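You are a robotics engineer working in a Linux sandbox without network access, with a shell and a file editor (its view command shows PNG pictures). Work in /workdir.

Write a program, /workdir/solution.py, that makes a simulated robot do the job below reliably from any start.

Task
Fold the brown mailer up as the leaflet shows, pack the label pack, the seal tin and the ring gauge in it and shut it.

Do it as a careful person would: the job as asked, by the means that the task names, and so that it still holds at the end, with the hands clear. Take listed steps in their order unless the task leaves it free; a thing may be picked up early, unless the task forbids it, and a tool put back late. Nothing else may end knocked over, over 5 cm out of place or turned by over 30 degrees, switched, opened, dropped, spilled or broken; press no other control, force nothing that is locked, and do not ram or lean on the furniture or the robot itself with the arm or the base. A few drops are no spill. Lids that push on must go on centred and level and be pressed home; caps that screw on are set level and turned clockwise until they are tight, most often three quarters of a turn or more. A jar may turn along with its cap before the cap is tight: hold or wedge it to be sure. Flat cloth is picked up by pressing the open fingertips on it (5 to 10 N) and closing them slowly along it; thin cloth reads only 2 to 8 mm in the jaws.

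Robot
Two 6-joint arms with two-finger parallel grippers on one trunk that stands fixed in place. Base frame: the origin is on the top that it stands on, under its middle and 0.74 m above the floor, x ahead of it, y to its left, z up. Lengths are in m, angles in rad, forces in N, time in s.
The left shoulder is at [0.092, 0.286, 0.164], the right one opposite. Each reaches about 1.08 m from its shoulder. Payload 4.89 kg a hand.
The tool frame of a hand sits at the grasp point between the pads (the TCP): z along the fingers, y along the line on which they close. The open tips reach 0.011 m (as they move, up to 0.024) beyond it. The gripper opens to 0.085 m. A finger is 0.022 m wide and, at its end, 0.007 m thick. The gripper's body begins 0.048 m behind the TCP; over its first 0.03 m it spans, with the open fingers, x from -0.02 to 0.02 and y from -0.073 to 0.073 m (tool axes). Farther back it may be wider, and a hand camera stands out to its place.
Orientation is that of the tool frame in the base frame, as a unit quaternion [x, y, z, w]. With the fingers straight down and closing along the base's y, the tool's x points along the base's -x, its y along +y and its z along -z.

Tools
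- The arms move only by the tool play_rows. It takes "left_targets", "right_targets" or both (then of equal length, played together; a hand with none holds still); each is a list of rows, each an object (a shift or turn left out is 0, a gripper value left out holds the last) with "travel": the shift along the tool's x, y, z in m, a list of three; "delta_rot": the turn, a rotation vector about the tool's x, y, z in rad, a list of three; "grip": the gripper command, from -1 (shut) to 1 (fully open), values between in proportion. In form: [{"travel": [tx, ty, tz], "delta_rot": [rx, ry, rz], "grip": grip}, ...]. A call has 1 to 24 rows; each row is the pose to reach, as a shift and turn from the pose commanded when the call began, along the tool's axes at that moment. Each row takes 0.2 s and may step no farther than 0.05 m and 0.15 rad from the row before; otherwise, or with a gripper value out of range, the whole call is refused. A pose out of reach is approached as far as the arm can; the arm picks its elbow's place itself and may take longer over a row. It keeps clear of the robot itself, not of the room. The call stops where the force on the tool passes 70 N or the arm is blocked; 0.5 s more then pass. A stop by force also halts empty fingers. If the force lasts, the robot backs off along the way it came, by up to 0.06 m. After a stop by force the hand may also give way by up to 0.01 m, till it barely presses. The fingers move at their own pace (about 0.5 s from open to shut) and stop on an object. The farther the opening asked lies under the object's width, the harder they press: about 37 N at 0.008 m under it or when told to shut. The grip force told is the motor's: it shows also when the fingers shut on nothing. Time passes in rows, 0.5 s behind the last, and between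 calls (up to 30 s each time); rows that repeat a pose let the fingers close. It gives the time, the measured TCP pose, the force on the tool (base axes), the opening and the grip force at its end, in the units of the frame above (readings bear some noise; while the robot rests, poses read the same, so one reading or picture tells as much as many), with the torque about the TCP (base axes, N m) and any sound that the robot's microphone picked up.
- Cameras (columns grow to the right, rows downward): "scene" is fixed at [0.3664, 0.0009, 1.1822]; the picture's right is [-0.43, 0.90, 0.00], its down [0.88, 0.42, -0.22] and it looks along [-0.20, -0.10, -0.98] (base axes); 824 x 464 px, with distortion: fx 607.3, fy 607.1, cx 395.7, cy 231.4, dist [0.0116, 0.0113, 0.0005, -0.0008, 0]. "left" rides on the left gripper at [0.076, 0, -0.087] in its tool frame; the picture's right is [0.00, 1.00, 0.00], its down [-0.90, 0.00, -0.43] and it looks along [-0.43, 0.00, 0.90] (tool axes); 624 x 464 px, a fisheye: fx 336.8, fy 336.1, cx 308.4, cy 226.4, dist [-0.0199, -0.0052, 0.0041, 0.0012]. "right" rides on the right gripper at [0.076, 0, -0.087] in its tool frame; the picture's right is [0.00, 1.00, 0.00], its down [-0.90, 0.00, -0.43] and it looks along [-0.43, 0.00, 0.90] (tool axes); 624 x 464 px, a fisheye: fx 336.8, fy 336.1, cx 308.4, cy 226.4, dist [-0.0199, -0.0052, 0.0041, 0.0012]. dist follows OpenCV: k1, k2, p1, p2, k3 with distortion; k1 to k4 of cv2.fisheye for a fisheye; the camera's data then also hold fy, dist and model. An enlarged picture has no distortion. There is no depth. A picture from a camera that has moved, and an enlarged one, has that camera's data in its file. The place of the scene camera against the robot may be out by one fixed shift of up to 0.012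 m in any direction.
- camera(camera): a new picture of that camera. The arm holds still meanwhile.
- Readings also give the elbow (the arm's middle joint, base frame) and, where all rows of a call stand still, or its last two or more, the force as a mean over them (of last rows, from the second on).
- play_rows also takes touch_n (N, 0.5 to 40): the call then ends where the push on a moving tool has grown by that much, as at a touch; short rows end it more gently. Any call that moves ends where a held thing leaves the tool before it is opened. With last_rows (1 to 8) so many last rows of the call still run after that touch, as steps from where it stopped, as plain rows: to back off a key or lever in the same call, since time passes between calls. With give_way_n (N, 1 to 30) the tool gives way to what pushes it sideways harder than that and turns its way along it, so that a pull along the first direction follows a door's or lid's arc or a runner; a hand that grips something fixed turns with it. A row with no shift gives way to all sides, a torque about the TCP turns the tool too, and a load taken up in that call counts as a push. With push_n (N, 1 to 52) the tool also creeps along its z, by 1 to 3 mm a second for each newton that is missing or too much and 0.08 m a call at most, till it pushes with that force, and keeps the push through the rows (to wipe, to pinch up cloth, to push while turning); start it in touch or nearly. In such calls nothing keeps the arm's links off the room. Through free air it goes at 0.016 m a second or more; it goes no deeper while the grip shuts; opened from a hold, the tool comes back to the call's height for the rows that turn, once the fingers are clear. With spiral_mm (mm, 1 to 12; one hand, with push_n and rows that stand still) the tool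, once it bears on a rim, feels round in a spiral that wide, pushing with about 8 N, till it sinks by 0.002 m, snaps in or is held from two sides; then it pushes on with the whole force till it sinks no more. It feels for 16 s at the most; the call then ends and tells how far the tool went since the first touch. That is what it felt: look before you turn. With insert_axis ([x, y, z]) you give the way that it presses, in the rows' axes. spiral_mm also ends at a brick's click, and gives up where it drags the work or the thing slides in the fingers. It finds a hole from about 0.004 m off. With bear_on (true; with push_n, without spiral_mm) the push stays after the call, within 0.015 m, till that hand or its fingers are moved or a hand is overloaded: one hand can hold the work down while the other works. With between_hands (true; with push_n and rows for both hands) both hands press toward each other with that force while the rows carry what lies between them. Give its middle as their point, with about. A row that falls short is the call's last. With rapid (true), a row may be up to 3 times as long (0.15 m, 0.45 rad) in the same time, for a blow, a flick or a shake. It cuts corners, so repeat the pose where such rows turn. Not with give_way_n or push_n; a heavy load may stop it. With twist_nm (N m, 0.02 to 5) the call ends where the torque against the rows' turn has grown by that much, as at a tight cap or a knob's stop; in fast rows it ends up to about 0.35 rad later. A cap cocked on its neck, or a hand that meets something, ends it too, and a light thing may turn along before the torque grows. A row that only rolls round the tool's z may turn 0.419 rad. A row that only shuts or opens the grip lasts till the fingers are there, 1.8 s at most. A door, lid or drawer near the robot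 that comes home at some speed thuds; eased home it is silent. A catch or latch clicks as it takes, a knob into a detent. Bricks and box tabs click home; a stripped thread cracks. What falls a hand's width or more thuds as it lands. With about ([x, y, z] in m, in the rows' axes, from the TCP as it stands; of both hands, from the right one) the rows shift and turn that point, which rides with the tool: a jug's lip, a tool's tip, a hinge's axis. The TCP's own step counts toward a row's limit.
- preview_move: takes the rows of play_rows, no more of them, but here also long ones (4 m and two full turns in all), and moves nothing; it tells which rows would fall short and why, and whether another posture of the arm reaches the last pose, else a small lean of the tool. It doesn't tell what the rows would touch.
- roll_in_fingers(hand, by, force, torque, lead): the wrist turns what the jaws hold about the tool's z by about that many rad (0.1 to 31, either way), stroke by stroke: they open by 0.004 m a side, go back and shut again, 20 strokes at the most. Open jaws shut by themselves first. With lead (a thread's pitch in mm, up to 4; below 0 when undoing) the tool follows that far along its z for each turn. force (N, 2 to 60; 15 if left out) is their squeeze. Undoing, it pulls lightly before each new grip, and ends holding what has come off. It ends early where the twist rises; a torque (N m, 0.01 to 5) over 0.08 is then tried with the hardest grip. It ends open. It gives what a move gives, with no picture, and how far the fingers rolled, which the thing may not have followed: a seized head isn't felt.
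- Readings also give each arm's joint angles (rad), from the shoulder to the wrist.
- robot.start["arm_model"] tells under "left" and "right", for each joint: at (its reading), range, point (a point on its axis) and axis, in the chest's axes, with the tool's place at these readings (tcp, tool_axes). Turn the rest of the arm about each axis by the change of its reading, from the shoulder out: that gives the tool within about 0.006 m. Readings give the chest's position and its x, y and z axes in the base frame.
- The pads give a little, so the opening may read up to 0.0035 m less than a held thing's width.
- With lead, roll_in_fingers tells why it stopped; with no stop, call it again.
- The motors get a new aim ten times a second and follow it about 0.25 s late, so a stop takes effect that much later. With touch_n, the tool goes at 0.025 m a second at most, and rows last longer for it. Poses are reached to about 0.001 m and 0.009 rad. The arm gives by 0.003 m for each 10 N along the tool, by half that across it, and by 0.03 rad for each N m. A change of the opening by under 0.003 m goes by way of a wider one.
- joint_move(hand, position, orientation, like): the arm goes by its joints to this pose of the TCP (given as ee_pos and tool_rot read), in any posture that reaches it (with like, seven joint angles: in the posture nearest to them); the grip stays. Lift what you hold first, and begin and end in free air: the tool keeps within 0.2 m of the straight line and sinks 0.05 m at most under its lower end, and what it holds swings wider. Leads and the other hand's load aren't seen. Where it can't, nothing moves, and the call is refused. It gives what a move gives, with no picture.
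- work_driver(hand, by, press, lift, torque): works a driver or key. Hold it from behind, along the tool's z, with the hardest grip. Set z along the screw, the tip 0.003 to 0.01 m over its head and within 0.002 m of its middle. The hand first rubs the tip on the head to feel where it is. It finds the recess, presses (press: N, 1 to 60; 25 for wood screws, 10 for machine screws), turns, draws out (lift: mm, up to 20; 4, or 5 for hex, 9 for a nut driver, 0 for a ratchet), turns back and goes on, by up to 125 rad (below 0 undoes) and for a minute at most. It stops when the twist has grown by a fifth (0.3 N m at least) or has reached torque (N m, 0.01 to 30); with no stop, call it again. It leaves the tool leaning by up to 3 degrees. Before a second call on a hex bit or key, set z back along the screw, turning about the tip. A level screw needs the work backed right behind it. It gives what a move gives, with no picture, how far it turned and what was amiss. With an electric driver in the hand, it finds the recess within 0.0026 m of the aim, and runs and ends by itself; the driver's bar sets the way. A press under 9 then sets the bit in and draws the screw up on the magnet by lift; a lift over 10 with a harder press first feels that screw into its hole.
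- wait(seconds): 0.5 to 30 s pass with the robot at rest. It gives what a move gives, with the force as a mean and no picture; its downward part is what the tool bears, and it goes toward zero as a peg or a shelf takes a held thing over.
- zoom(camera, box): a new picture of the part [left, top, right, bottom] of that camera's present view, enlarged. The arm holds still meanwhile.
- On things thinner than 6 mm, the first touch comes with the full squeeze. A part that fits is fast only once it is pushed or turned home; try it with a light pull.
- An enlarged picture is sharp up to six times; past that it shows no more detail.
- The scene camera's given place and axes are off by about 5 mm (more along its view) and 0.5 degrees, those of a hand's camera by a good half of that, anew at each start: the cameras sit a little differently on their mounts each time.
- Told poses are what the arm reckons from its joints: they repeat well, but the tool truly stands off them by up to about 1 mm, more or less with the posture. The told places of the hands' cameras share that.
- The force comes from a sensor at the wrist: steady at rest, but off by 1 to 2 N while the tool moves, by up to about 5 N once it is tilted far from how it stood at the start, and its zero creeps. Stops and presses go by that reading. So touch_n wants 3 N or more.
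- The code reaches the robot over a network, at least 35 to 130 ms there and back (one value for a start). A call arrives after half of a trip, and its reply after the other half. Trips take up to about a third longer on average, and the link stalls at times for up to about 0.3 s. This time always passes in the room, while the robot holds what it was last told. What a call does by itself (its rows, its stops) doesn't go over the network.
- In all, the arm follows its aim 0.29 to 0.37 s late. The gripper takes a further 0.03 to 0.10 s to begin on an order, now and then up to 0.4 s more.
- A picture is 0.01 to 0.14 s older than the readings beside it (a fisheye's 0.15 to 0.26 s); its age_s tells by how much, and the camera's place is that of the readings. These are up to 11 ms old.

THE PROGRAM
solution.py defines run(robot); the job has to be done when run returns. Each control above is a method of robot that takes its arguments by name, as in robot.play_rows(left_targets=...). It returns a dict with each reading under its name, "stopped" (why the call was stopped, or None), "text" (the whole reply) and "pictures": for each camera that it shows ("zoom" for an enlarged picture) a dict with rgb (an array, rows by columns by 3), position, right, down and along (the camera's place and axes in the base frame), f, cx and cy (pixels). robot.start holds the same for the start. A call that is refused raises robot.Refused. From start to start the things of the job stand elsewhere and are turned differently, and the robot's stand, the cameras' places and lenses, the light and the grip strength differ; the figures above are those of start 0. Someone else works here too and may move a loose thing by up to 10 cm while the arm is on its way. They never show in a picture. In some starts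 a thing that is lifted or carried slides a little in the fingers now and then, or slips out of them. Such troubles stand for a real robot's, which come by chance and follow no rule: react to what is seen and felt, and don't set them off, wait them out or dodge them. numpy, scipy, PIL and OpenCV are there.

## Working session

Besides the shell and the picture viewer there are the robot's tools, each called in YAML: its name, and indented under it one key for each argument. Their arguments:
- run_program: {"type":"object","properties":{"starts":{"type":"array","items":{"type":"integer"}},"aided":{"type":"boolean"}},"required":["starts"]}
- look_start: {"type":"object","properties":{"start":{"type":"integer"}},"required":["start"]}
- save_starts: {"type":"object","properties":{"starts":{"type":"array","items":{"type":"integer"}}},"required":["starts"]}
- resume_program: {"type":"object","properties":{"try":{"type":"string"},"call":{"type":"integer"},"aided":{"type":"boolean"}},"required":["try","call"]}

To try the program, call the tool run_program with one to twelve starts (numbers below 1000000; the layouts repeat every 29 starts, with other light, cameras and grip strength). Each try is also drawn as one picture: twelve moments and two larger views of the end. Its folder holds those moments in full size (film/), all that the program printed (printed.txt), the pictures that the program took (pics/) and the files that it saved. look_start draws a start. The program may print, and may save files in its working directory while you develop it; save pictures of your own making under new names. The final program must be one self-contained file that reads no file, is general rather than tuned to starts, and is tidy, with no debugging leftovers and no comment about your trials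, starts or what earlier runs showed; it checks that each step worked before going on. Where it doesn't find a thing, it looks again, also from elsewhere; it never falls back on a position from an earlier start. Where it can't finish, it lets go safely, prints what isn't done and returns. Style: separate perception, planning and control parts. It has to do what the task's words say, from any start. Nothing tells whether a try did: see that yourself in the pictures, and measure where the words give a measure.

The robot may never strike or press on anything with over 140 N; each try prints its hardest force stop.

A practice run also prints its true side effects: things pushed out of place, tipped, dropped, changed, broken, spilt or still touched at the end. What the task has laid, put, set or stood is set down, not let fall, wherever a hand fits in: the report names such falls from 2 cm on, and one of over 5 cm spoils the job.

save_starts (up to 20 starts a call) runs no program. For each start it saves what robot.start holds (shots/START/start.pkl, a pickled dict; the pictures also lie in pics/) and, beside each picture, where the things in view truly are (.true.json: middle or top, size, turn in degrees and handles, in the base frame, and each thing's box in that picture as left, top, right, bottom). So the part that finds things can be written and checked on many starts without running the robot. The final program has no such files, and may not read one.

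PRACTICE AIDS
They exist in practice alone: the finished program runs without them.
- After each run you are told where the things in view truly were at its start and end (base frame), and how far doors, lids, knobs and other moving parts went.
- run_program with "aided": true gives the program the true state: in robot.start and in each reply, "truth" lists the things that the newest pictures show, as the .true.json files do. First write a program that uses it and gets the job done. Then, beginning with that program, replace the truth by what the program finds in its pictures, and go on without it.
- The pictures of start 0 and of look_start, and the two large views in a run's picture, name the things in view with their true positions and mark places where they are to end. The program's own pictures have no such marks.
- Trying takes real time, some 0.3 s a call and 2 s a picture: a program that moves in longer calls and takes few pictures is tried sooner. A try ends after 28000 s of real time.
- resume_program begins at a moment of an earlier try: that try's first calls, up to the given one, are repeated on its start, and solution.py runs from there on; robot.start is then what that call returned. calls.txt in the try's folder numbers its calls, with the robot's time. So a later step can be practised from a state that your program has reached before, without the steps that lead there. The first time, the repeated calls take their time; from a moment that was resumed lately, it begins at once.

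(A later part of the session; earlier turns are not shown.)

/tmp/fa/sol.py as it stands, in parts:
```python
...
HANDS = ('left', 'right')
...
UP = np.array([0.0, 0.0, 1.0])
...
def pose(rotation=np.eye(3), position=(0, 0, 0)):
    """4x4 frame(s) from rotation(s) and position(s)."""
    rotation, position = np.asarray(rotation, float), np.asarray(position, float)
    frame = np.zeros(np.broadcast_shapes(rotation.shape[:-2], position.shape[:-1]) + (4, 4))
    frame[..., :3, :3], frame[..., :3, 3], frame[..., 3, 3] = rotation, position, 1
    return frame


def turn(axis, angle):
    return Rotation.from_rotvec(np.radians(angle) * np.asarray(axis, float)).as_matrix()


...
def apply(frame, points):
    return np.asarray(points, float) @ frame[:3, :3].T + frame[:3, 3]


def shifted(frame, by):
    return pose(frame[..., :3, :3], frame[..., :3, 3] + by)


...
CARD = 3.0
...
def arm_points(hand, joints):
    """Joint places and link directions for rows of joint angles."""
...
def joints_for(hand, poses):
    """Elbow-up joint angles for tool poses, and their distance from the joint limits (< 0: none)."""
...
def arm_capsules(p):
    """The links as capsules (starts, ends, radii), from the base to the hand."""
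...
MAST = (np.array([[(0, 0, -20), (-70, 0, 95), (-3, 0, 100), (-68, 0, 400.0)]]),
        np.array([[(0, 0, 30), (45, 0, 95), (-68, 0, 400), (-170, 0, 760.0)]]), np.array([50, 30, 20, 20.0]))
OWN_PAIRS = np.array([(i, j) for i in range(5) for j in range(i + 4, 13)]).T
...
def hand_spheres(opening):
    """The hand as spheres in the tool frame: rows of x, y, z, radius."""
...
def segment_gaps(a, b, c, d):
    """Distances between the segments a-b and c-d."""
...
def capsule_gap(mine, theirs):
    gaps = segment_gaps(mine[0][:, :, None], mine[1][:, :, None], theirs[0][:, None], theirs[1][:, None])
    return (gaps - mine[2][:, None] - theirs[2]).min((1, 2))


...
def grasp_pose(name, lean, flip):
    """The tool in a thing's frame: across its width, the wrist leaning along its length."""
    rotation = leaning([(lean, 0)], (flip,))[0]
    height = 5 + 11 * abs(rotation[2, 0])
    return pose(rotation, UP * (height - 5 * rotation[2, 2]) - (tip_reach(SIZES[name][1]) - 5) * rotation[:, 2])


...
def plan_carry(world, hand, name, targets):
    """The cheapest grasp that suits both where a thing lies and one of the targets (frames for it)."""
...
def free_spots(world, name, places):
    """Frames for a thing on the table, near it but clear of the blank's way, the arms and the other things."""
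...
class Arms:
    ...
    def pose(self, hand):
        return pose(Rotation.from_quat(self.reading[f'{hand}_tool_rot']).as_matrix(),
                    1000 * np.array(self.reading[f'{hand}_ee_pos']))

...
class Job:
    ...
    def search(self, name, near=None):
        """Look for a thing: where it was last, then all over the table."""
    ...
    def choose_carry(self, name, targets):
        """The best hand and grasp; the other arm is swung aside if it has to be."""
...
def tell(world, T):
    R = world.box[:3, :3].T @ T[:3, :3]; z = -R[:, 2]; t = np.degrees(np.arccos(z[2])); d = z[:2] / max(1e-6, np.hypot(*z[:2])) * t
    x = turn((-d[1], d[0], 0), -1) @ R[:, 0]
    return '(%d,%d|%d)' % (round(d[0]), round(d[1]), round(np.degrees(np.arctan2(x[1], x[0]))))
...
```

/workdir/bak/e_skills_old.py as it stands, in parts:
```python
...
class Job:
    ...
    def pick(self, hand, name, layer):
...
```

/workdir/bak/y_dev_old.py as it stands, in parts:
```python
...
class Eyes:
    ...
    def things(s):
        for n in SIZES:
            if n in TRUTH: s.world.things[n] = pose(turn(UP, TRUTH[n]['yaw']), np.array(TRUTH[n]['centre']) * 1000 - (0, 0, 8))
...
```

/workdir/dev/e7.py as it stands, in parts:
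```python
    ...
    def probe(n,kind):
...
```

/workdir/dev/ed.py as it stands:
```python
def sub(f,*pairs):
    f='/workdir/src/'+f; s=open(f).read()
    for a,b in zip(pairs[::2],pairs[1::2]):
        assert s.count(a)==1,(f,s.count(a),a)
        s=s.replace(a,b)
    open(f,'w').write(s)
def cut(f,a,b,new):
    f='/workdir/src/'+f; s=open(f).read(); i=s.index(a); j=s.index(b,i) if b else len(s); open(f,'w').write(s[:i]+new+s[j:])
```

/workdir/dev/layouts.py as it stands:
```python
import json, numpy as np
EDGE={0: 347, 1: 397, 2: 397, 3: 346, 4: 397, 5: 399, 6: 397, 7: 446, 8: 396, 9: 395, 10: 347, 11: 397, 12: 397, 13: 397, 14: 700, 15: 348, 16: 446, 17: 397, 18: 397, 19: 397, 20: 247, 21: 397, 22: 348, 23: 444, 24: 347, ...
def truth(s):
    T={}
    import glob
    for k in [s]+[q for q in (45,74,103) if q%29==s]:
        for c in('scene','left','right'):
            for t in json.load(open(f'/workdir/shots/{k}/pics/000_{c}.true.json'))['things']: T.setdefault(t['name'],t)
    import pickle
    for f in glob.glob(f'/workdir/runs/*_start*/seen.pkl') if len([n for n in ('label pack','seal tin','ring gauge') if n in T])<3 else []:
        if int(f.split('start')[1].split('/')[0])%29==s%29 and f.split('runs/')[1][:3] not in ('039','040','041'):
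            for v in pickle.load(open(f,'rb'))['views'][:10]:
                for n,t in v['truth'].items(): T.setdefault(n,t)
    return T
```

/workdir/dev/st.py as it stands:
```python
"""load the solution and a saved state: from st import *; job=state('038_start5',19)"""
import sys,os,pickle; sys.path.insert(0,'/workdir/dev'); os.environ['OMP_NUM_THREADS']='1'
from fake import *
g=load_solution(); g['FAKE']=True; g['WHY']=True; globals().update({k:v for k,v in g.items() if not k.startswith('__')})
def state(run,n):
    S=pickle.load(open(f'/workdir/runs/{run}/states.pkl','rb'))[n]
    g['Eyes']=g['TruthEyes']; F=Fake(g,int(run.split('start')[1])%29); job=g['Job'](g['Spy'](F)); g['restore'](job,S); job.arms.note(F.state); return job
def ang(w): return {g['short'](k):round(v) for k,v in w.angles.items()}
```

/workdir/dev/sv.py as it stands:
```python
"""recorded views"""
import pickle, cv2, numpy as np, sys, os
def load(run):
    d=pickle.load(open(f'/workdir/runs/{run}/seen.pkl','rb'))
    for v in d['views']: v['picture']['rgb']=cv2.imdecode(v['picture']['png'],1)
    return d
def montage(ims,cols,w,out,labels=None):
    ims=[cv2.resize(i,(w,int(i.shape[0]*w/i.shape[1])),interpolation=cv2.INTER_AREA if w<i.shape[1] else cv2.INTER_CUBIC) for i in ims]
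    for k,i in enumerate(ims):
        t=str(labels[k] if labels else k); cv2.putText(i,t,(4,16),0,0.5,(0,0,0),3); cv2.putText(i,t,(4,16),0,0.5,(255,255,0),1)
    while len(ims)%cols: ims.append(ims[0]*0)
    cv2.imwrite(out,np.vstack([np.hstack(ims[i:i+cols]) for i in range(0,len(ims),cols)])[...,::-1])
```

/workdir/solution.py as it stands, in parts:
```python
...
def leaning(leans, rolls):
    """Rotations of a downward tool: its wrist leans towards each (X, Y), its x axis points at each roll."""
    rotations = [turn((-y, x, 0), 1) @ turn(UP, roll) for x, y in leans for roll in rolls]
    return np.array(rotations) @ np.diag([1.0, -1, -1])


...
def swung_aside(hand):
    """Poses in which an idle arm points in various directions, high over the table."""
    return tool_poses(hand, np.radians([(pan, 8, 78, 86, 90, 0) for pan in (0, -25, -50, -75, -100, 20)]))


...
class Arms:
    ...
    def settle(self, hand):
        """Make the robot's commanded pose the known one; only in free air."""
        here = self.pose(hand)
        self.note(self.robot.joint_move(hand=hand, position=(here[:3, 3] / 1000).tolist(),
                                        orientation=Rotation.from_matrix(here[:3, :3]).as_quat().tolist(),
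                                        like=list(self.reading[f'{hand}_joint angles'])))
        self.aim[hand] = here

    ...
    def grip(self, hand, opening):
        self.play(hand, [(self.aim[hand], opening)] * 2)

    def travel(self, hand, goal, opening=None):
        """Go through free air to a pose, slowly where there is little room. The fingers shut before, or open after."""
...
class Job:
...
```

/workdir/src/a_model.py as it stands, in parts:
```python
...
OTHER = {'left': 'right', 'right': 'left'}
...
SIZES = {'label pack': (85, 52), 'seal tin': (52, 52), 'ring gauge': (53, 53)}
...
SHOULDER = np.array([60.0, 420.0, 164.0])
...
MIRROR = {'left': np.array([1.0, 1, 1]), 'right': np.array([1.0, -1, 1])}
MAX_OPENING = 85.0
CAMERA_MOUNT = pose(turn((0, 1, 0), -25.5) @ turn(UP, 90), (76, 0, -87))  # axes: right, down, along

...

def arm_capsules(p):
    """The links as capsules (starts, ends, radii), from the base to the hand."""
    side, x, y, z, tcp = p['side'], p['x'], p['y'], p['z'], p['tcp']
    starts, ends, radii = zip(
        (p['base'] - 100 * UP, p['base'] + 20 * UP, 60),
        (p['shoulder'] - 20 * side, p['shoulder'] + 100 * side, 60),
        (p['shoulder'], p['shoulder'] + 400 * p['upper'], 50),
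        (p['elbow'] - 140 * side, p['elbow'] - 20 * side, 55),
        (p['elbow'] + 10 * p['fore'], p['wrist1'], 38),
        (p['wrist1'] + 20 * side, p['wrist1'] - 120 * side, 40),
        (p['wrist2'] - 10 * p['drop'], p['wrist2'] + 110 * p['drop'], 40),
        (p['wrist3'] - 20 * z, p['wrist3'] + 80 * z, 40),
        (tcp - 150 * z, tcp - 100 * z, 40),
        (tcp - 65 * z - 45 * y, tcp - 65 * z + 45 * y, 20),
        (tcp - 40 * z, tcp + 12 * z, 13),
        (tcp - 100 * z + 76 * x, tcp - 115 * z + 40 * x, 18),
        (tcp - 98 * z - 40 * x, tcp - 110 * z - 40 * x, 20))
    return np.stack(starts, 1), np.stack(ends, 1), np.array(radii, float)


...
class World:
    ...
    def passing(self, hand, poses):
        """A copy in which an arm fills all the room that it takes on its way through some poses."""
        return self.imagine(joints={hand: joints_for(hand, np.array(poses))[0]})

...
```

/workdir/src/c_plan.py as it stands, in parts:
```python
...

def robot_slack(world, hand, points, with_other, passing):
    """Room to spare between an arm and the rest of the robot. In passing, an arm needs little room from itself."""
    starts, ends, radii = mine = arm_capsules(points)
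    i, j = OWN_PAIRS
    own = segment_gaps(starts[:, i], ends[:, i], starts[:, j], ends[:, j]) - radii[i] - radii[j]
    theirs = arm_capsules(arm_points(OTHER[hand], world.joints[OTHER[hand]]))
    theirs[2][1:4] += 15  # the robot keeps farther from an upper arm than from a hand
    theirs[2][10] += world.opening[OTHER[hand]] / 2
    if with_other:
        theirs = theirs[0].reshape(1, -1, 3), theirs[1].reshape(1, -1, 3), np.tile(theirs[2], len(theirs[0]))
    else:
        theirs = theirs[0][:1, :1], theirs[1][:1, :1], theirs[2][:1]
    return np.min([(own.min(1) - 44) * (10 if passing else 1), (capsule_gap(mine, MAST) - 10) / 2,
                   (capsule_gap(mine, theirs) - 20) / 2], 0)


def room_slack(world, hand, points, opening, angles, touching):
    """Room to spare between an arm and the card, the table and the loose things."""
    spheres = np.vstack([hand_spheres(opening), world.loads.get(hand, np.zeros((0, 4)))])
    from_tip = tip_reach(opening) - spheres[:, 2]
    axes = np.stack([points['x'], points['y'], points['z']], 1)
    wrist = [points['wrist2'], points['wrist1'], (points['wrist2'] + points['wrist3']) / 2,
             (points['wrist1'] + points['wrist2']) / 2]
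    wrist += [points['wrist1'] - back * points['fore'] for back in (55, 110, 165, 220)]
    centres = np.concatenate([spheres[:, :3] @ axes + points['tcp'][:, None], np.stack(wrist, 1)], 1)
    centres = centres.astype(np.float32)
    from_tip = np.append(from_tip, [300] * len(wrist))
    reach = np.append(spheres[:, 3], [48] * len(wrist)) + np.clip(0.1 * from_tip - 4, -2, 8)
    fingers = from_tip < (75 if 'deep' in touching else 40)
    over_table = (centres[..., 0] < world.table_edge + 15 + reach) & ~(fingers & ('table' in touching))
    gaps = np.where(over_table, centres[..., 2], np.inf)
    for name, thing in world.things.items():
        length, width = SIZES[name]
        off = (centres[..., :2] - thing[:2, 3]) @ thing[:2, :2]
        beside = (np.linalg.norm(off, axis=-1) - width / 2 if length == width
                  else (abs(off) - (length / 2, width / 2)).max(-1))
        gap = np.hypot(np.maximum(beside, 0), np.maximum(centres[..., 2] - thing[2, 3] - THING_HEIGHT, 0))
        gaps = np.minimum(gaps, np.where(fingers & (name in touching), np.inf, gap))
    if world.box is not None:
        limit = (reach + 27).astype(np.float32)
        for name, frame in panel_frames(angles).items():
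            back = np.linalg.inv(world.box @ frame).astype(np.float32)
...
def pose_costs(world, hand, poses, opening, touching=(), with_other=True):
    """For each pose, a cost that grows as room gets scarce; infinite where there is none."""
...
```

```bash
cd /workdir && sed -n '229,233p' runs/047_start91/calls.txt | cut -c1-400; cat > /tmp/t.py <<'E'
from st import *
for run,n in (('047_start91',14),('047_start97',15),('047_start88',14)):
    job=state(run,n); w=job.world
    t=w.box @ pose([turn(UP, 90), turn(UP, 270)], (0, 3, CARD))
    try: c=job.choose_carry('label pack',t)
    except Failed as e: print(e); c=job.choose_carry('label pack',free_spots(w,'label pack',[w.box]*2))
    print(run,c.hand,round(c.cost,1),c.pick[:3,3],tell(w,c.pick))
    for h in HANDS: print('  ',h,plan_carry(w,h,'label pack',t).cost)
    for rise in (45,20,0):
        q,_=joints_for(c.hand,shifted(c.pick,rise*UP)); p=arm_points(c.hand,q); S,E,R=arm_capsules(p)
        gaps=segment_gaps(S[0][:,None],E[0][:,None],MAST[0][0][None],MAST[1][0][None])-R[:,None]-MAST[2]
        i,j=np.unravel_index(gaps.argmin(),gaps.shape)
        print(rise,np.degrees(q[0]),'mast gaps per link',gaps.min(1).round(),'seg',j,S[0][i],E[0][i])
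E
dev/P /tmp/t.py; cat dev/p1.py | head -40
```

```text
229 623.1 s play_rows
230 628.7 s play_rows
231 634.3 s play_rows
232 635.4 s play_rows
233 636.6 s play_rows
no hand can carry the label pack
047_start91 left 4.9 [ 112.8 -303.1   27.2] (4,-45|-84)
   left inf
   right inf
45 [  62.1   43.9   75.2   97.9   49.4 -120.9] mast gaps per link [316. 263. 112. 100. 249. 270. 263. 287. 261. 228. 260. 296. 277.] seg 3 [ 67.9  90.8 470.3] [174.  147.  470.3]
20 [  62.1   45.7   76.1  100.5   49.4 -120.9] mast gaps per link [316. 263. 108.  98. 247. 257. 249. 281. 258. 227. 258. 295. 272.] seg 3 [ 72.3  82.6 461.1] [178.3 138.8 461.1]
0 [  62.1   47.2   76.7  102.6   49.4 -120.9] mast gaps per link [316. 263. 106.  96. 246. 248. 239. 278. 258. 228. 258. 295. 270.] seg 3 [ 75.9  75.8 453. ] [181.9 132.  453. ]
047_start97 left 3.9 [ 213.1 -357.5   27.5] (13,7|30)
   left 3.9059127247723113
   right inf
45 [ 69.8  42.2  78.1 135.2  92.3   8.5] mast gaps per link [316. 282.  89.  72. 201. 225. 214. 308. 306. 330. 342. 253. 366.] seg 3 [ 20.5 101.1 478.6] [133.2 142.5 478.6]
20 [ 69.8  44.1  79.  137.9  92.3   8.5] mast gaps per link [316. 282.  83.  66. 199. 216. 206. 300. 299. 328. 342. 250. 361.] seg 3 [ 23.9  91.9 469.5] [136.5 133.3 469.5]
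0 [ 69.8  45.6  79.6 140.   92.3   8.5] mast gaps per link [316. 282.  78.  62. 197. 206. 195. 294. 295. 327. 343. 248. 358.] seg 3 [ 26.7  84.3 461.4] [139.3 125.7 461.4]
047_start88 left 2.8 [ 161.1 -293.6   27.9] (17,11|33)
   left 2.8089574875584136
   right inf
45 [ 73.1  33.8  95.9 148.9  95.4  15.1] mast gaps per link [316. 291. 117.  99. 173. 126. 114. 210. 220. 240. 260. 170. 280.] seg 3 [-11.8 151.2 517.3] [103.  186.1 517.3]
20 [ 73.1  36.   96.6 151.9  95.4  15.1] mast gaps per link [316. 291. 107.  88. 170. 122. 111. 207. 212. 238. 259. 166. 273.] seg 3 [ -7.9 138.2 507.8] [106.9 173.1 507.8]
0 [ 73.1  37.9  97.1 154.3  95.4  15.1] mast gaps per link [316. 291.  99.  80. 162. 120. 108. 205. 206. 238. 260. 165. 270.] seg 3 [ -4.6 127.5 499.4] [110.2 162.5 499.4]
from sv import *
from st import *
import glob,json
def proj(p,P):
    R=np.stack([p['right'],p['down'],p['along']],1); c=(P-1000*p['position'])@R
    r=np.hypot(c[...,0],c[...,1]); th=np.arctan2(r,c[...,2]); k=p['dist']; d=th*(1+k[0]*th**2+k[1]*th**4+k[2]*th**6+k[3]*th**8)/r
    return np.stack([p['f']*d*c[...,0]+p['cx'],p['fy']*d*c[...,1]+p['cy']],-1)
def col(p,P):
    uv=proj(p,P).round().astype(int); ok=(uv[:,0]>0)&(uv[:,0]<623)&(uv[:,1]>0)&(uv[:,1]<270); im=cv2.GaussianBlur(p['rgb'].astype(np.float32),(0,0),1)+4
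    c=im[uv[ok,1],uv[ok,0]]
    if len(c)<5: return '-'
    a=np.log(c[:,0]/c[:,2]); b=np.log(c[:,1]**2/c[:,0]/c[:,2])/2
    return '%5.2f(%4.2f) %5.2f %3d'%(np.median(a),np.subtract(*np.percentile(a,[80,20])),np.median(b),np.median(c[:,1]))
G=lambda a,b,c,d,z=0:np.array([(x,y,z) for x in np.linspace(a,b,12) for y in np.linspace(c,d,12)])
for s in (1,3,5,7,8,9,15,16,18,22,23,26):
    d=load(f'038_start{s}')
    for i in (2,5,len(d['views'])-6):
        v=d['views'][i]; p=v['picture']; e=v['belief']['table_edge']; T=v['truth']
        ring=np.array(T['ring gauge']['centre'])*1000+np.array([(21*np.cos(a),21*np.sin(a),8) for a in np.arange(0,6.3,.3)])
        print(s,i,v['hand'][0],'table',col(p,G(150,e-20,-420,420)),'card',col(p,apply(v['box'],G(-80,80,-50,50,3))),'floor',col(p,G(e+40,e+200,-300,300)),'ring',col(p,ring))
import layouts
print({tuple((n,tuple(t['size'])) for n,t in sorted(layouts.truth(s).items()) if n in('brown mailer','label pack','seal tin','ring gauge')) for s in range(29)}.__len__())
for n in ('brown mailer','label pack','seal tin','ring gauge'): print(n,{tuple(layouts.truth(s)[n]['size']) for s in range(29) if n in layouts.truth(s)})
```

```bash
cd /workdir && cp solution.py /tmp/keep_solution.py && cat > /tmp/probe.py <<'E'
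def run(robot):
    job = Job(robot); w, a = job.world, job.arms
    for h in HANDS: a.settle(h)
    a.travel('right', swung_aside('right')[3])
    a.travel('left', pose(leaning([(0, 0)], [180])[0], (330, -150, 150)))
    out = []
    def row(T, opening):
        d = np.linalg.inv(a.aim['left']) @ T
        return {'travel': (d[:3, 3] / 1000).tolist(), 'delta_rot': Rotation.from_matrix(d[:3, :3]).as_rotvec().tolist(), 'grip': 2 * opening / 85 - 1}
    first = True
    for opening in (85, 0):
        a.grip('left', opening)
        for centre, dirs, far in (((60, -420), (30, 70), 260), ((0, 0), (-30, -70), 230), ((60, 420), (-30, -60), 380)):
            for az in dirs:
                u = np.array([np.cos(np.radians(az)), np.sin(np.radians(az)), 0])
                for z in (27, 100):
                    for lean in (0, 25, 45):
                        for roll in (0, 90, 180):
                            R = leaning([lean * u[:2]], [az + roll])[0]
                            Ts = [pose(R, np.array([*centre, z]) + r * u) for r in np.arange(far, far - 231, -10)]
                            try: t = robot.preview_move(left_targets=[row(T, opening) for T in Ts])['text']
                            except robot.Refused as e: t = 'refused ' + str(e)
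                            if first: print(t); first = False
                            out.append((opening, centre, az, z, lean, roll, np.array(Ts), t, dict(w.joints)))
    pickle.dump(out, open('probe.pkl', 'wb'))
E
dev/B /tmp/probe.py
```

```text
(no output)
```

run_program:
  starts: [7]
  aided: true

```text
start 7: the program ran to its end; ended at 38 s after 222 calls; force stops 0; side effects: none; picture: runs/048_start7/film.png
truly, at the start (base frame, m): brown mailer middle [0.269, -0.115, 0.002], turned 72.0 degrees; label pack middle [0.314, -0.425, 0.008], turned 161.0 degrees; brown mailer inside top [0.265, -0.113, 0.003], turned 72.0 degrees; seal tin middle [0.257, 0.149, 0.008], turned 40.0 degrees; ring gauge middle [0.169, 0.278, 0.008], turned -165.0 degrees; brown mailer right inner wall middle [0.332, 0.075, 0.002], turned to 0.0 degrees (shut 90.0, open 0.0); brown mailer right front ear middle [0.39, -0.033, 0.002], turned to -0.0 degrees (shut 90.0, open 0.0); brown mailer right wall top middle [0.321, 0.041, 0.002], turned to 0.0 degrees (shut 90.0, open 0.0); brown mailer right outer wall middle [0.309, 0.006, 0.002], turned to -0.0 degrees (shut 90.0, open 0.0); brown mailer left front ear middle [0.317, -0.252, 0.002], turned to -0.0 degrees (shut 90.0, open 0.0); brown mailer front wall middle [0.354, -0.143, 0.002], turned to 0.0 degrees (shut 90.0, open 0.0); brown mailer right back ear middle [0.221, 0.023, 0.002], turned to 0.0 degrees (shut 90.0, open 0.0)
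truly, at the end (base frame, m): brown mailer middle [0.269, -0.115, 0.002], turned 72.0 degrees; label pack middle [0.314, -0.425, 0.008], turned 161.0 degrees; brown mailer inside top [0.265, -0.113, 0.003], turned 72.0 degrees; seal tin middle [0.257, 0.149, 0.008], turned 40.0 degrees; ring gauge middle [0.169, 0.278, 0.008], turned -165.0 degrees; brown mailer front wall middle [0.354, -0.143, 0.002], turned to 0.0 degrees (shut 90.0, open 0.0); brown mailer left front ear middle [0.317, -0.252, 0.002], turned to -0.0 degrees (shut 90.0, open 0.0); brown mailer right front ear middle [0.39, -0.033, 0.002], turned to -0.0 degrees (shut 90.0, open 0.0); brown mailer left outer wall middle [0.229, -0.235, 0.002], turned to -0.0 degrees (shut 90.0, open 0.0); brown mailer right outer wall middle [0.309, 0.006, 0.002], turned to -0.0 degrees (shut 90.0, open 0.0); brown mailer back wall middle [0.184, -0.086, 0.002], turned to -0.0 degrees (shut 90.0, open 0.0); brown mailer left wall top middle [0.217, -0.27, 0.002], turned to 0.0 degrees (shut 90.0, open 0.0); brown mailer left back ear middle [0.149, -0.196, 0.002], turned to 0.0 degrees (shut 90.0, open 0.0); brown mailer right wall top middle [0.321, 0.041, 0.002], turned to 0.0 degrees (shut 90.0, open 0.0); brown mailer left inner wall middle [0.206, -0.304, 0.002], turned to 0.0 degrees (shut 90.0, open 0.0); brown mailer right back ear middle [0.221, 0.023, 0.002], turned to 0.0 degrees (shut 90.0, open 0.0)
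truly, parts that move: brown mailer right inner wall turns from 90 (shut) to 0 (open) degrees: 0 at the start, 0 to 0 on the way, 0 at the end; brown mailer right front ear turns from 90 (shut) to 0 (open) degrees: -0 at the start, -0 to -0 on the way, -0 at the end; brown mailer right wall top turns from 90 (shut) to 0 (open) degrees: 0 at the start, 0 to 0 on the way, 0 at the end; brown mailer right outer wall turns from 90 (shut) to 0 (open) degrees: -0 at the start, -0 to -0 on the way, -0 at the end; brown mailer left front ear turns from 90 (shut) to 0 (open) degrees: -0 at the start, -0 to -0 on the way, -0 at the end; brown mailer front wall turns from 90 (shut) to 0 (open) degrees: 0 at the start, 0 to 0 on the way, 0 at the end; brown mailer right back ear turns from 90 (shut) to 0 (open) degrees: 0 at the start, 0 to 0 on the way, 0 at the end; brown mailer left outer wall turns from 90 (shut) to 0 (open) degrees: -0 at the start, -0 to -0 on the way, -0 at the end
left hand would fall short: row 1, 2, 3, 4, 5, 6, 7, 8, 9, 10, 11, 12, 13, 14, 15, 16, 17, 18, 19, 20, 21, 22, 23, 24 (row 1: the arm would meet the other arm; short by 0.005 m and 0.07 rad; no clear posture reaches the last pose from here)
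```

```bash
cd /workdir && cat > /tmp/t.py <<'E'
from st import *
import glob,re
D=pickle.load(open(glob.glob('runs/048_start7/**/probe.pkl',recursive=True)[0],'rb'))
import collections
for opening, centre, az, z, lean, roll, Ts, t, J in D:
    m=re.search(r'short: row (\d+)[^(]*\(row \d+: ([^;]*); short by ([\d.]+) m and ([\d.]+)',t)
    if not m: print(opening,centre,az,z,lean,roll,t[:80]); continue
    k=int(m[1])-1
    if k==0: continue
    T=shifted(Ts[k],(Ts[0][:3,3]-Ts[1][:3,3])/10*1000*float(m[3]))
    r=np.linalg.norm(T[:2,3]-centre)
    q,_=joints_for('left',T); p=arm_points('left',q); S,E,R=arm_capsules(p)
    sp=hand_spheres(opening); c=apply(T,sp[:,:3]); rad=np.linalg.norm(c[:,:2]-centre,axis=1)-sp[:,3]; i=rad[c[:,2]<260].argmin()
    th=arm_capsules(arm_points('right',J['right'])); ii,jj=OWN_PAIRS
    own=(segment_gaps(S[:,ii],E[:,ii],S[:,jj],E[:,jj])-R[ii]-R[jj]).min()
    print(opening,centre,az,z,lean,roll,m[2][15:],'r=%.0f'%r,'nearest %.0f at z %.0f'%(rad[c[:,2]<260][i],c[c[:,2]<260][i,2]),'gaps own %.0f mast %.0f other %.0f'%(own,capsule_gap((S,E,R),MAST)[0],capsule_gap((S,E,R),th)[0]),m[4])
E
dev/P /tmp/t.py | cut -c1-130
```

```text
85 (60, -420) 30 27 25 0 eet the other arm r=219 nearest 206 at z 132 gaps own 133 mast 124 other 8 0.0
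85 (60, -420) 30 27 25 90 eet the other arm r=236 nearest 184 at z 92 gaps own 133 mast 132 other 21 0.0
85 (60, -420) 30 27 25 180 eet the other arm r=255 nearest 209 at z 148 gaps own 133 mast 140 other 9 0.0
85 (60, -420) 30 27 45 0 eet the other arm r=184 nearest 177 at z 27 gaps own 148 mast 137 other 12 0.0
85 (60, -420) 30 27 45 90 eet the other arm r=219 nearest 178 at z 55 gaps own 148 mast 148 other 28 0.0
85 (60, -420) 30 27 45 180 eet the other arm r=212 nearest 204 at z 27 gaps own 148 mast 146 other 10 0.0
85 (60, -420) 30 100 25 0 eet the other arm r=228 nearest 215 at z 205 gaps own 133 mast 133 other 20 0.0
85 (60, -420) 30 100 25 90 eet the other arm r=262 nearest 210 at z 165 gaps own 133 mast 146 other 26 0.017
85 (60, -420) 30 100 25 180 eet the other arm r=258 nearest 212 at z 221 gaps own 133 mast 144 other 29 0.0
85 (60, -420) 30 100 45 0 eet the other arm r=208 nearest 200 at z 100 gaps own 148 mast 150 other 21 0.0
85 (60, -420) 30 100 45 90 eet the other arm r=248 nearest 207 at z 128 gaps own 147 mast 162 other 38 0.0
85 (60, -420) 30 100 45 180 eet the other arm r=217 nearest 209 at z 100 gaps own 148 mast 154 other 27 0.0
85 (60, -420) 70 27 0 0 eet the other arm r=148 nearest 90 at z 125 gaps own 108 mast 71 other 13 0.0
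85 (60, -420) 70 27 0 90 eet the robot's body r=176 nearest 101 at z 67 gaps own 108 mast 86 other 44 0.0
85 (60, -420) 70 27 0 180 eet the other arm r=180 nearest 86 at z 124 gaps own 108 mast 88 other 15 0.0
85 (60, -420) 70 27 25 0 eet the robot's body r=106 nearest 93 at z 132 gaps own 124 mast 78 other 16 0.0
85 (60, -420) 70 27 25 90 eet the robot's body r=152 nearest 101 at z 92 gaps own 125 mast 86 other 48 0.0
85 (60, -420) 70 27 25 180 eet the other arm r=136 nearest 91 at z 148 gaps own 124 mast 92 other 13 0.0
85 (60, -420) 70 27 45 0 eet the robot's body r=102 nearest 100 at z 27 gaps own 136 mast 47 other 31 0.0
85 (60, -420) 70 27 45 90 eet the robot's body r=144 nearest 103 at z 55 gaps own 137 mast 33 other 63 0.0
85 (60, -420) 70 27 45 180 eet the other arm r=102 nearest 100 at z 27 gaps own 136 mast 47 other 20 0.0
85 (60, -420) 70 100 0 0 eet the other arm r=162 nearest 104 at z 198 gaps own 108 mast 104 other 26 0.0
85 (60, -420) 70 100 0 90 eet the other arm r=165 nearest 90 at z 140 gaps own 108 mast 106 other 18 0.0
85 (60, -420) 70 100 0 180 eet the other arm r=189 nearest 95 at z 197 gaps own 108 mast 120 other 21 0.0
85 (60, -420) 70 100 25 0 eet the other arm r=144 nearest 131 at z 205 gaps own 124 mast 113 other 35 0.0
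85 (60, -420) 70 100 25 90 eet the other arm r=145 nearest 94 at z 165 gaps own 125 mast 113 other 29 0.0
85 (60, -420) 70 100 25 180 eet the other arm r=144 nearest 99 at z 221 gaps own 124 mast 113 other 35 0.0
85 (60, -420) 70 100 45 0 eet the other arm r=130 nearest 125 at z 100 gaps own 137 mast 79 other 40 0.0
85 (60, -420) 70 100 45 90 eet the other arm r=126 nearest 85 at z 128 gaps own 137 mast 80 other 36 0.0
85 (60, -420) 70 100 45 180 eet the other arm r=130 nearest 125 at z 100 gaps own 137 mast 79 other 40 0.0
85 (0, 0) -30 27 0 90 eet the robot's body r=111 nearest 36 at z 67 gaps own 108 mast -15 other 236 0.0
85 (0, 0) -30 27 0 180 eet the robot's body r=110 nearest 17 at z 124 gaps own 108 mast -12 other 237 0.0
85 (0, 0) -30 27 25 90 eet the robot's body r=105 nearest 54 at z 92 gaps own 122 mast 8 other 180 0.0
85 (0, 0) -30 27 25 180 eet the robot's body r=55 nearest 11 at z 148 gaps own 123 mast -13 other 211 0.0
85 (0, 0) -30 27 45 90 eet the robot's body r=75 nearest 34 at z 55 gaps own 129 mast 4 other 151 0.0
85 (0, 0) -30 27 45 180 eet the robot's body r=48 nearest 46 at z 151 gaps own 130 mast -23 other 165 0.0
85 (0, 0) -30 100 0 90 eet the robot's body r=86 nearest 12 at z 140 gaps own 108 mast 9 other 249 0.0
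85 (0, 0) -30 100 0 180 eet the robot's body r=95 nearest 3 at z 197 gaps own 108 mast 3 other 242 0.0
85 (0, 0) -30 100 25 90 eet the robot's body r=67 nearest 16 at z 165 gaps own 123 mast -10 other 223 0.0
85 (0, 0) -30 100 25 180 eet the robot's body r=40 nearest -3 at z 221 gaps own 123 mast -25 other 240 0.0
85 (0, 0) -30 100 45 90 eet the robot's body r=56 nearest 15 at z 128 gaps own 130 mast -19 other 178 0.0
85 (0, 0) -30 100 45 180 every row is in reach
85 (0, 0) -70 27 0 90 eet the robot's body r=129 nearest 54 at z 67 gaps own 108 mast -0 other 176 0.0
85 (0, 0) -70 27 0 180 eet the robot's body r=129 nearest 36 at z 124 gaps own 108 mast -0 other 174 0.0
85 (0, 0) -70 100 0 90 eet the robot's body r=91 nearest 17 at z 140 gaps own 108 mast 5 other 206 0.0
85 (0, 0) -70 100 0 180 eet the robot's body r=104 nearest 11 at z 197 gaps own 108 mast 5 other 200 0.0
85 (0, 0) -70 100 25 90 eet the robot's body r=70 nearest 19 at z 165 gaps own 111 mast 18 other 179 0.0
85 (0, 0) -70 100 25 180 eet the robot's body r=49 nearest 5 at z 221 gaps own 111 mast -1 other 199 0.0
85 (60, 420) -30 27 0 0 eet the robot's body r=250 nearest 192 at z 125 gaps own 40 mast 182 other 538 0.0
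85 (60, 420) -30 27 0 90 eet the robot's body r=250 nearest 175 at z 67 gaps own 40 mast 182 other 538 0.0
85 (60, 420) -30 27 0 180 eet the robot's body r=250 nearest 156 at z 124 gaps own 40 mast 182 other 538 0.0
85 (60, 420) -30 27 25 0 every row is in reach
85 (60, 420) -30 27 25 90 every row is in reach
85 (60, 420) -30 27 25 180 every row is in reach
85 (60, 420) -30 27 45 0 every row is in reach
85 (60, 420) -30 27 45 90 every row is in reach
85 (60, 420) -30 27 45 180 every row is in reach
85 (60, 420) -30 100 0 0 eet the robot's body r=193 nearest 135 at z 198 gaps own 28 mast 173 other 536 0.0
85 (60, 420) -30 100 0 90 eet the robot's body r=193 nearest 118 at z 140 gaps own 27 mast 173 other 536 0.0
85 (60, 420) -30 100 0 180 eet the robot's body r=193 nearest 99 at z 197 gaps own 14 mast 173 other 536 0.0
85 (60, 420) -30 100 25 0 every row is in reach
85 (60, 420) -30 100 25 90 every row is in reach
85 (60, 420) -30 100 25 180 every row is in reach
85 (60, 420) -30 100 45 0 every row is in reach
85 (60, 420) -30 100 45 90 every row is in reach
85 (60, 420) -30 100 45 180 every row is in reach
85 (60, 420) -60 27 0 0 eet the robot's body r=250 nearest 192 at z 125 gaps own 40 mast 157 other 441 0.0
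85 (60, 420) -60 27 0 90 eet the robot's body r=250 nearest 175 at z 67 gaps own 40 mast 164 other 469 0.0
85 (60, 420) -60 27 0 180 eet the robot's body r=250 nearest 156 at z 124 gaps own 40 mast 157 other 469 0.0
85 (60, 420) -60 27 25 0 every row is in reach
85 (60, 420) -60 27 25 90 eet the robot's body r=156 nearest 105 at z 92 gaps own 56 mast 191 other 477 0.0
85 (60, 420) -60 27 25 180 every row is in reach
85 (60, 420) -60 27 45 0 every row is in reach
85 (60, 420) -60 27 45 90 every row is in reach
85 (60, 420) -60 27 45 180 every row is in reach
85 (60, 420) -60 100 0 0 eet the robot's body r=193 nearest 135 at z 198 gaps own 28 mast 187 other 490 0.0
85 (60, 420) -60 100 0 90 eet the robot's body r=193 nearest 118 at z 140 gaps own 27 mast 187 other 514 0.0
85 (60, 420) -60 100 0 180 eet the robot's body r=193 nearest 99 at z 197 gaps own 14 mast 187 other 520 0.0
85 (60, 420) -60 100 25 0 every row is in reach
85 (60, 420) -60 100 25 90 every row is in reach
85 (60, 420) -60 100 25 180 every row is in reach
85 (60, 420) -60 100 45 0 every row is in reach
85 (60, 420) -60 100 45 90 every row is in reach
85 (60, 420) -60 100 45 180 every row is in reach
0 (60, -420) 30 27 0 90 eet the other arm r=250 nearest 188 at z 90 gaps own 108 mast 96 other 6 0.0
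0 (60, -420) 30 27 25 0 eet the other arm r=219 nearest 200 at z 12 gaps own 133 mast 124 other 8 0.0
0 (60, -420) 30 27 25 90 eet the other arm r=225 nearest 195 at z 108 gaps own 133 mast 127 other 13 0.0
0 (60, -420) 30 27 25 180 eet the other arm r=255 nearest 209 at z 148 gaps own 133 mast 140 other 9 0.0
0 (60, -420) 30 27 45 0 eet the other arm r=184 nearest 161 at z 18 gaps own 148 mast 137 other 12 0.0
0 (60, -420) 30 27 45 90 eet the other arm r=198 nearest 177 at z 16 gaps own 148 mast 142 other 14 0.0
0 (60, -420) 30 27 45 180 eet the other arm r=212 nearest 189 at z 18 gaps own 148 mast 146 other 10 0.0
0 (60, -420) 30 100 25 0 eet the other arm r=228 nearest 209 at z 85 gaps own 133 mast 133 other 20 0.0
0 (60, -420) 30 100 25 90 eet the other arm r=241 nearest 211 at z 181 gaps own 133 mast 138 other 7 0.0
0 (60, -420) 30 100 25 180 eet the other arm r=258 nearest 212 at z 221 gaps own 133 mast 144 other 29 0.0
0 (60, -420) 30 100 45 0 eet the other arm r=200 nearest 177 at z 91 gaps own 148 mast 147 other 15 0.0
0 (60, -420) 30 100 45 90 eet the other arm r=214 nearest 193 at z 89 gaps own 148 mast 152 other 7 0.0
0 (60, -420) 30 100 45 180 eet the other arm r=217 nearest 194 at z 91 gaps own 148 mast 154 other 27 0.0
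0 (60, -420) 70 27 0 0 eet the other arm r=141 nearest 83 at z 125 gaps own 108 mast 67 other 7 0.0
0 (60, -420) 70 27 0 90 eet the other arm r=152 nearest 90 at z 90 gaps own 108 mast 73 other 25 0.0
0 (60, -420) 70 27 0 180 eet the other arm r=180 nearest 86 at z 124 gaps own 108 mast 88 other 15 0.0
0 (60, -420) 70 27 25 0 eet the robot's body r=110 nearest 91 at z 12 gaps own 124 mast 80 other 20 0.0
0 (60, -420) 70 27 25 90 eet the robot's body r=123 nearest 93 at z 108 gaps own 124 mast 86 other 28 0.0
0 (60, -420) 70 27 25 180 eet the other arm r=136 nearest 91 at z 148 gaps own 124 mast 92 other 13 0.0
0 (60, -420) 70 27 45 0 eet the robot's body r=110 nearest 87 at z 18 gaps own 136 mast 43 other 38 0.0
0 (60, -420) 70 27 45 90 eet the robot's body r=112 nearest 91 at z 16 gaps own 136 mast 42 other 39 0.0
0 (60, -420) 70 27 45 180 eet the robot's body r=110 nearest 87 at z 18 gaps own 136 mast 43 other 27 0.0
0 (60, -420) 70 100 0 0 eet the other arm r=155 nearest 97 at z 198 gaps own 108 mast 100 other 20 0.0
0 (60, -420) 70 100 0 90 eet the other arm r=155 nearest 93 at z 163 gaps own 108 mast 100 other 10 0.0
0 (60, -420) 70 100 0 180 eet the other arm r=189 nearest 95 at z 197 gaps own 108 mast 120 other 21 0.0
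0 (60, -420) 70 100 25 0 eet the other arm r=128 nearest 109 at z 85 gaps own 124 mast 118 other 22 0.0
0 (60, -420) 70 100 25 90 eet the other arm r=125 nearest 95 at z 181 gaps own 124 mast 117 other 13 0.0
0 (60, -420) 70 100 25 180 eet the other arm r=132 nearest 87 at z 221 gaps own 124 mast 117 other 25 0.0
0 (60, -420) 70 100 45 0 eet the robot's body r=110 nearest 87 at z 91 gaps own 136 mast 84 other 24 0.0
0 (60, -420) 70 100 45 90 eet the other arm r=96 nearest 75 at z 89 gaps own 136 mast 89 other 11 0.0
0 (60, -420) 70 100 45 180 eet the robot's body r=110 nearest 87 at z 91 gaps own 136 mast 84 other 24 0.0
0 (0, 0) -30 27 0 90 eet the robot's body r=95 nearest 33 at z 90 gaps own 108 mast -25 other 247 0.0
0 (0, 0) -30 27 0 180 eet the robot's body r=110 nearest 17 at z 124 gaps own 108 mast -12 other 237 0.0
0 (0, 0) -30 27 25 90 eet the robot's body r=67 nearest 37 at z 108 gaps own 123 mast -21 other 203 0.0
0 (0, 0) -30 27 25 180 eet the robot's body r=65 nearest 20 at z 148 gaps own 123 mast -3 other 205 0.0
0 (0, 0) -30 27 45 90 eet the robot's body r=70 nearest 49 at z 16 gaps own 129 mast -1 other 154 0.0
0 (0, 0) -30 27 45 180 eet the robot's body r=69 nearest 46 at z 18 gaps own 130 mast -2 other 154 0.0
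0 (0, 0) -30 100 0 90 eet the robot's body r=67 nearest 6 at z 163 gaps own 108 mast -7 other 262 0.0
0 (0, 0) -30 100 0 180 eet the robot's body r=95 nearest 3 at z 197 gaps own 108 mast 3 other 242 0.0
0 (0, 0) -30 100 25 90 eet the robot's body r=51 nearest 22 at z 181 gaps own 123 mast -19 other 233 0.0
0 (0, 0) -30 100 25 180 eet the robot's body r=54 nearest 10 at z 221 gaps own 123 mast -18 other 231 0.0
0 (0, 0) -30 100 45 90 eet the robot's body r=54 nearest 33 at z 89 gaps own 130 mast -20 other 179 0.0
0 (0, 0) -30 100 45 180 eet the robot's body r=59 nearest 36 at z 91 gaps own 130 mast -18 other 177 0.0
0 (0, 0) -70 27 0 90 eet the robot's body r=129 nearest 67 at z 90 gaps own 108 mast -0 other 176 0.0
0 (0, 0) -70 27 0 180 eet the robot's body r=129 nearest 36 at z 124 gaps own 108 mast -0 other 174 0.0
0 (0, 0) -70 100 0 90 eet the robot's body r=76 nearest 15 at z 163 gaps own 108 mast -0 other 221 0.0
0 (0, 0) -70 100 0 180 eet the robot's body r=104 nearest 11 at z 197 gaps own 108 mast 5 other 200 0.0
0 (0, 0) -70 100 25 90 eet the robot's body r=51 nearest 22 at z 181 gaps own 111 mast 1 other 198 0.0
0 (0, 0) -70 100 25 180 eet the robot's body r=54 nearest 10 at z 221 gaps own 111 mast 3 other 195 0.0
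0 (60, 420) -30 27 0 0 eet the robot's body r=250 nearest 192 at z 125 gaps own 40 mast 182 other 538 0.0
0 (60, 420) -30 27 0 90 eet the robot's body r=250 nearest 188 at z 90 gaps own 40 mast 182 other 538 0.0
0 (60, 420) -30 27 0 180 eet the robot's body r=250 nearest 156 at z 124 gaps own 40 mast 182 other 538 0.0
0 (60, 420) -30 27 25 0 every row is in reach
0 (60, 420) -30 27 25 90 every row is in reach
0 (60, 420) -30 27 25 180 every row is in reach
0 (60, 420) -30 27 45 0 every row is in reach
0 (60, 420) -30 27 45 90 every row is in reach
0 (60, 420) -30 27 45 180 every row is in reach
0 (60, 420) -30 100 0 0 eet the robot's body r=191 nearest 133 at z 198 gaps own 25 mast 171 other 536 0.0
0 (60, 420) -30 100 0 90 eet the robot's body r=190 nearest 128 at z 163 gaps own 23 mast 170 other 536 0.0
0 (60, 420) -30 100 0 180 eet the robot's body r=191 nearest 97 at z 197 gaps own 12 mast 171 other 536 0.0
0 (60, 420) -30 100 25 0 every row is in reach
0 (60, 420) -30 100 25 90 every row is in reach
0 (60, 420) -30 100 25 180 every row is in reach
0 (60, 420) -30 100 45 0 every row is in reach
0 (60, 420) -30 100 45 90 every row is in reach
0 (60, 420) -30 100 45 180 every row is in reach
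0 (60, 420) -60 27 0 0 eet the robot's body r=250 nearest 192 at z 125 gaps own 40 mast 157 other 441 0.0
0 (60, 420) -60 27 0 90 eet the robot's body r=250 nearest 188 at z 90 gaps own 40 mast 164 other 469 0.0
0 (60, 420) -60 27 0 180 eet the robot's body r=250 nearest 156 at z 124 gaps own 40 mast 157 other 469 0.0
0 (60, 420) -60 27 25 0 every row is in reach
0 (60, 420) -60 27 25 90 every row is in reach
0 (60, 420) -60 27 25 180 every row is in reach
0 (60, 420) -60 27 45 0 every row is in reach
0 (60, 420) -60 27 45 90 every row is in reach
0 (60, 420) -60 27 45 180 every row is in reach
0 (60, 420) -60 100 0 0 eet the robot's body r=191 nearest 133 at z 198 gaps own 25 mast 186 other 492 0.0
0 (60, 420) -60 100 0 90 eet the robot's body r=190 nearest 128 at z 163 gaps own 23 mast 186 other 517 0.0
0 (60, 420) -60 100 0 180 eet the robot's body r=191 nearest 97 at z 197 gaps own 12 mast 186 other 521 0.0
0 (60, 420) -60 100 25 0 every row is in reach
0 (60, 420) -60 100 25 90 every row is in reach
0 (60, 420) -60 100 25 180 every row is in reach
0 (60, 420) -60 100 45 0 every row is in reach
0 (60, 420) -60 100 45 90 every row is in reach
0 (60, 420) -60 100 45 180 every row is in reach
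```

```bash
cd /workdir && cat > /tmp/e.py <<'E'
from ed import *
sub('c_plan.py',
"""    theirs[2][10] += world.opening[OTHER[hand]] / 2
""","",
"def robot_slack(world, hand, points, with_other, passing):","def robot_slack(world, hand, points, opening, with_other, passing):",
"    starts, ends, radii = mine = arm_capsules(points)\n","    starts, ends, radii = mine = arm_capsules(points, opening)\n",
"    theirs = arm_capsules(arm_points(OTHER[hand], world.joints[OTHER[hand]]))","    theirs = arm_capsules(arm_points(OTHER[hand], world.joints[OTHER[hand]]), world.opening[OTHER[hand]])",
"""        theirs = theirs[0].reshape(1, -1, 3), theirs[1].reshape(1, -1, 3), np.tile(theirs[2], len(theirs[0]))
    else:
        theirs = theirs[0][:1, :1], theirs[1][:1, :1], theirs[2][:1]
""","""        theirs = theirs[0].reshape(1, -1, 3), theirs[1].reshape(1, -1, 3), np.tile(theirs[2], len(theirs[0]))
    else:
        theirs = theirs[0][:1, :1], theirs[1][:1, :1], theirs[2][:1]
""",
"robot_slack(world, hand, points, with_other, passing)\n    free","robot_slack(world, hand, points, opening, with_other, passing)\n    free",
'''"""Room to spare between an arm and the card, the table and the loose things."""''','''"""Room to spare between an arm and the card, the table, the arms' feet and the loose things."""''',
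"""    for name, thing in world.things.items():
        length, width = SIZES[name]
        off =""","""    from_foot = np.hypot(centres[..., 0] - SHOULDER[0], abs(centres[..., 1]) - SHOULDER[1]) - FOOT_ROOM
    gaps = np.minimum(gaps, np.maximum(from_foot, centres[..., 2] - SHOULDER[2]))
    for name, thing in world.things.items():
        length, width = SIZES[name]
        off =""")
sub('a_model.py',
"MAX_OPENING = 85.0\n","FOOT_ROOM = 106.0  # the robot lets no hand come nearer than this to the axis of an arm's foot\nMAX_OPENING = 85.0\n",
"def arm_capsules(p):","def arm_capsules(p, opening=0.0):",
"""        (tcp - 40 * z, tcp + 12 * z, 13),
""","""        (tcp - 40 * z, tcp + 12 * z, 13),
""",
"""        (tcp - 98 * z - 40 * x, tcp - 110 * z - 40 * x, 20))
""","""        (tcp - 98 * z - 40 * x, tcp - 110 * z - 40 * x, 20),
        *((tcp - 40 * z + 0.7 * spread * y, tcp + 5 * z + 0.5 * spread * y, 13) for spread in (-opening, opening)))
""")
E
dev/P /tmp/e.py; dev/B; cat > /tmp/t.py <<'E'
from st import *
import layouts
job=state('047_start88',14); w=job.world
def best(name,hand,opening,offs):
    length, width = SIZES[name]; res=np.inf
    lying = w.things[name] @ pose([turn(UP, yaw) for yaw in range(0, 360, 15 if length == width else 180)])
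    for aside in swung_aside(OTHER[hand])[[0,3,4]]:
        ww=w.passing(OTHER[hand],[aside])
        picks=np.concatenate([lying@shifted(grasp_pose(name,lean,flip),(o,0,0)) for lean in range(0,61,10) for flip in (0,180) for o in (offs if length!=width else [0])])
        c=sum(pose_costs(ww,hand,shifted(picks,r*UP),opening,('table','floor',name)) for r in (0,45)); res=min(res,c.min())
    return res
for s in range(29):
    T=layouts.truth(s); w.things={n:pose(turn(UP,T[n]['yaw']),np.array(T[n]['centre'])*1000-(0,0,8)) for n in SIZES if n in T}
    for n in w.things:
        r=[[round(best(n,h,o,offs),1) for h in HANDS] for o,offs in ((82,[0]),(64,[0]),(64,[-25,0,25]))]
        if min(r[0])>3: print(s,n,w.things[n][:2,3],r)
E
time dev/P /tmp/t.py
```

```text
4 label pack [ 101. -305.] [[inf, inf], [inf, inf], [inf, inf]]
10 label pack [ 216. -361.] [[inf, inf], [inf, inf], [inf, np.float64(1.4)]]
real	0m38.713s
user	0m34.471s
sys	0m4.179s
```

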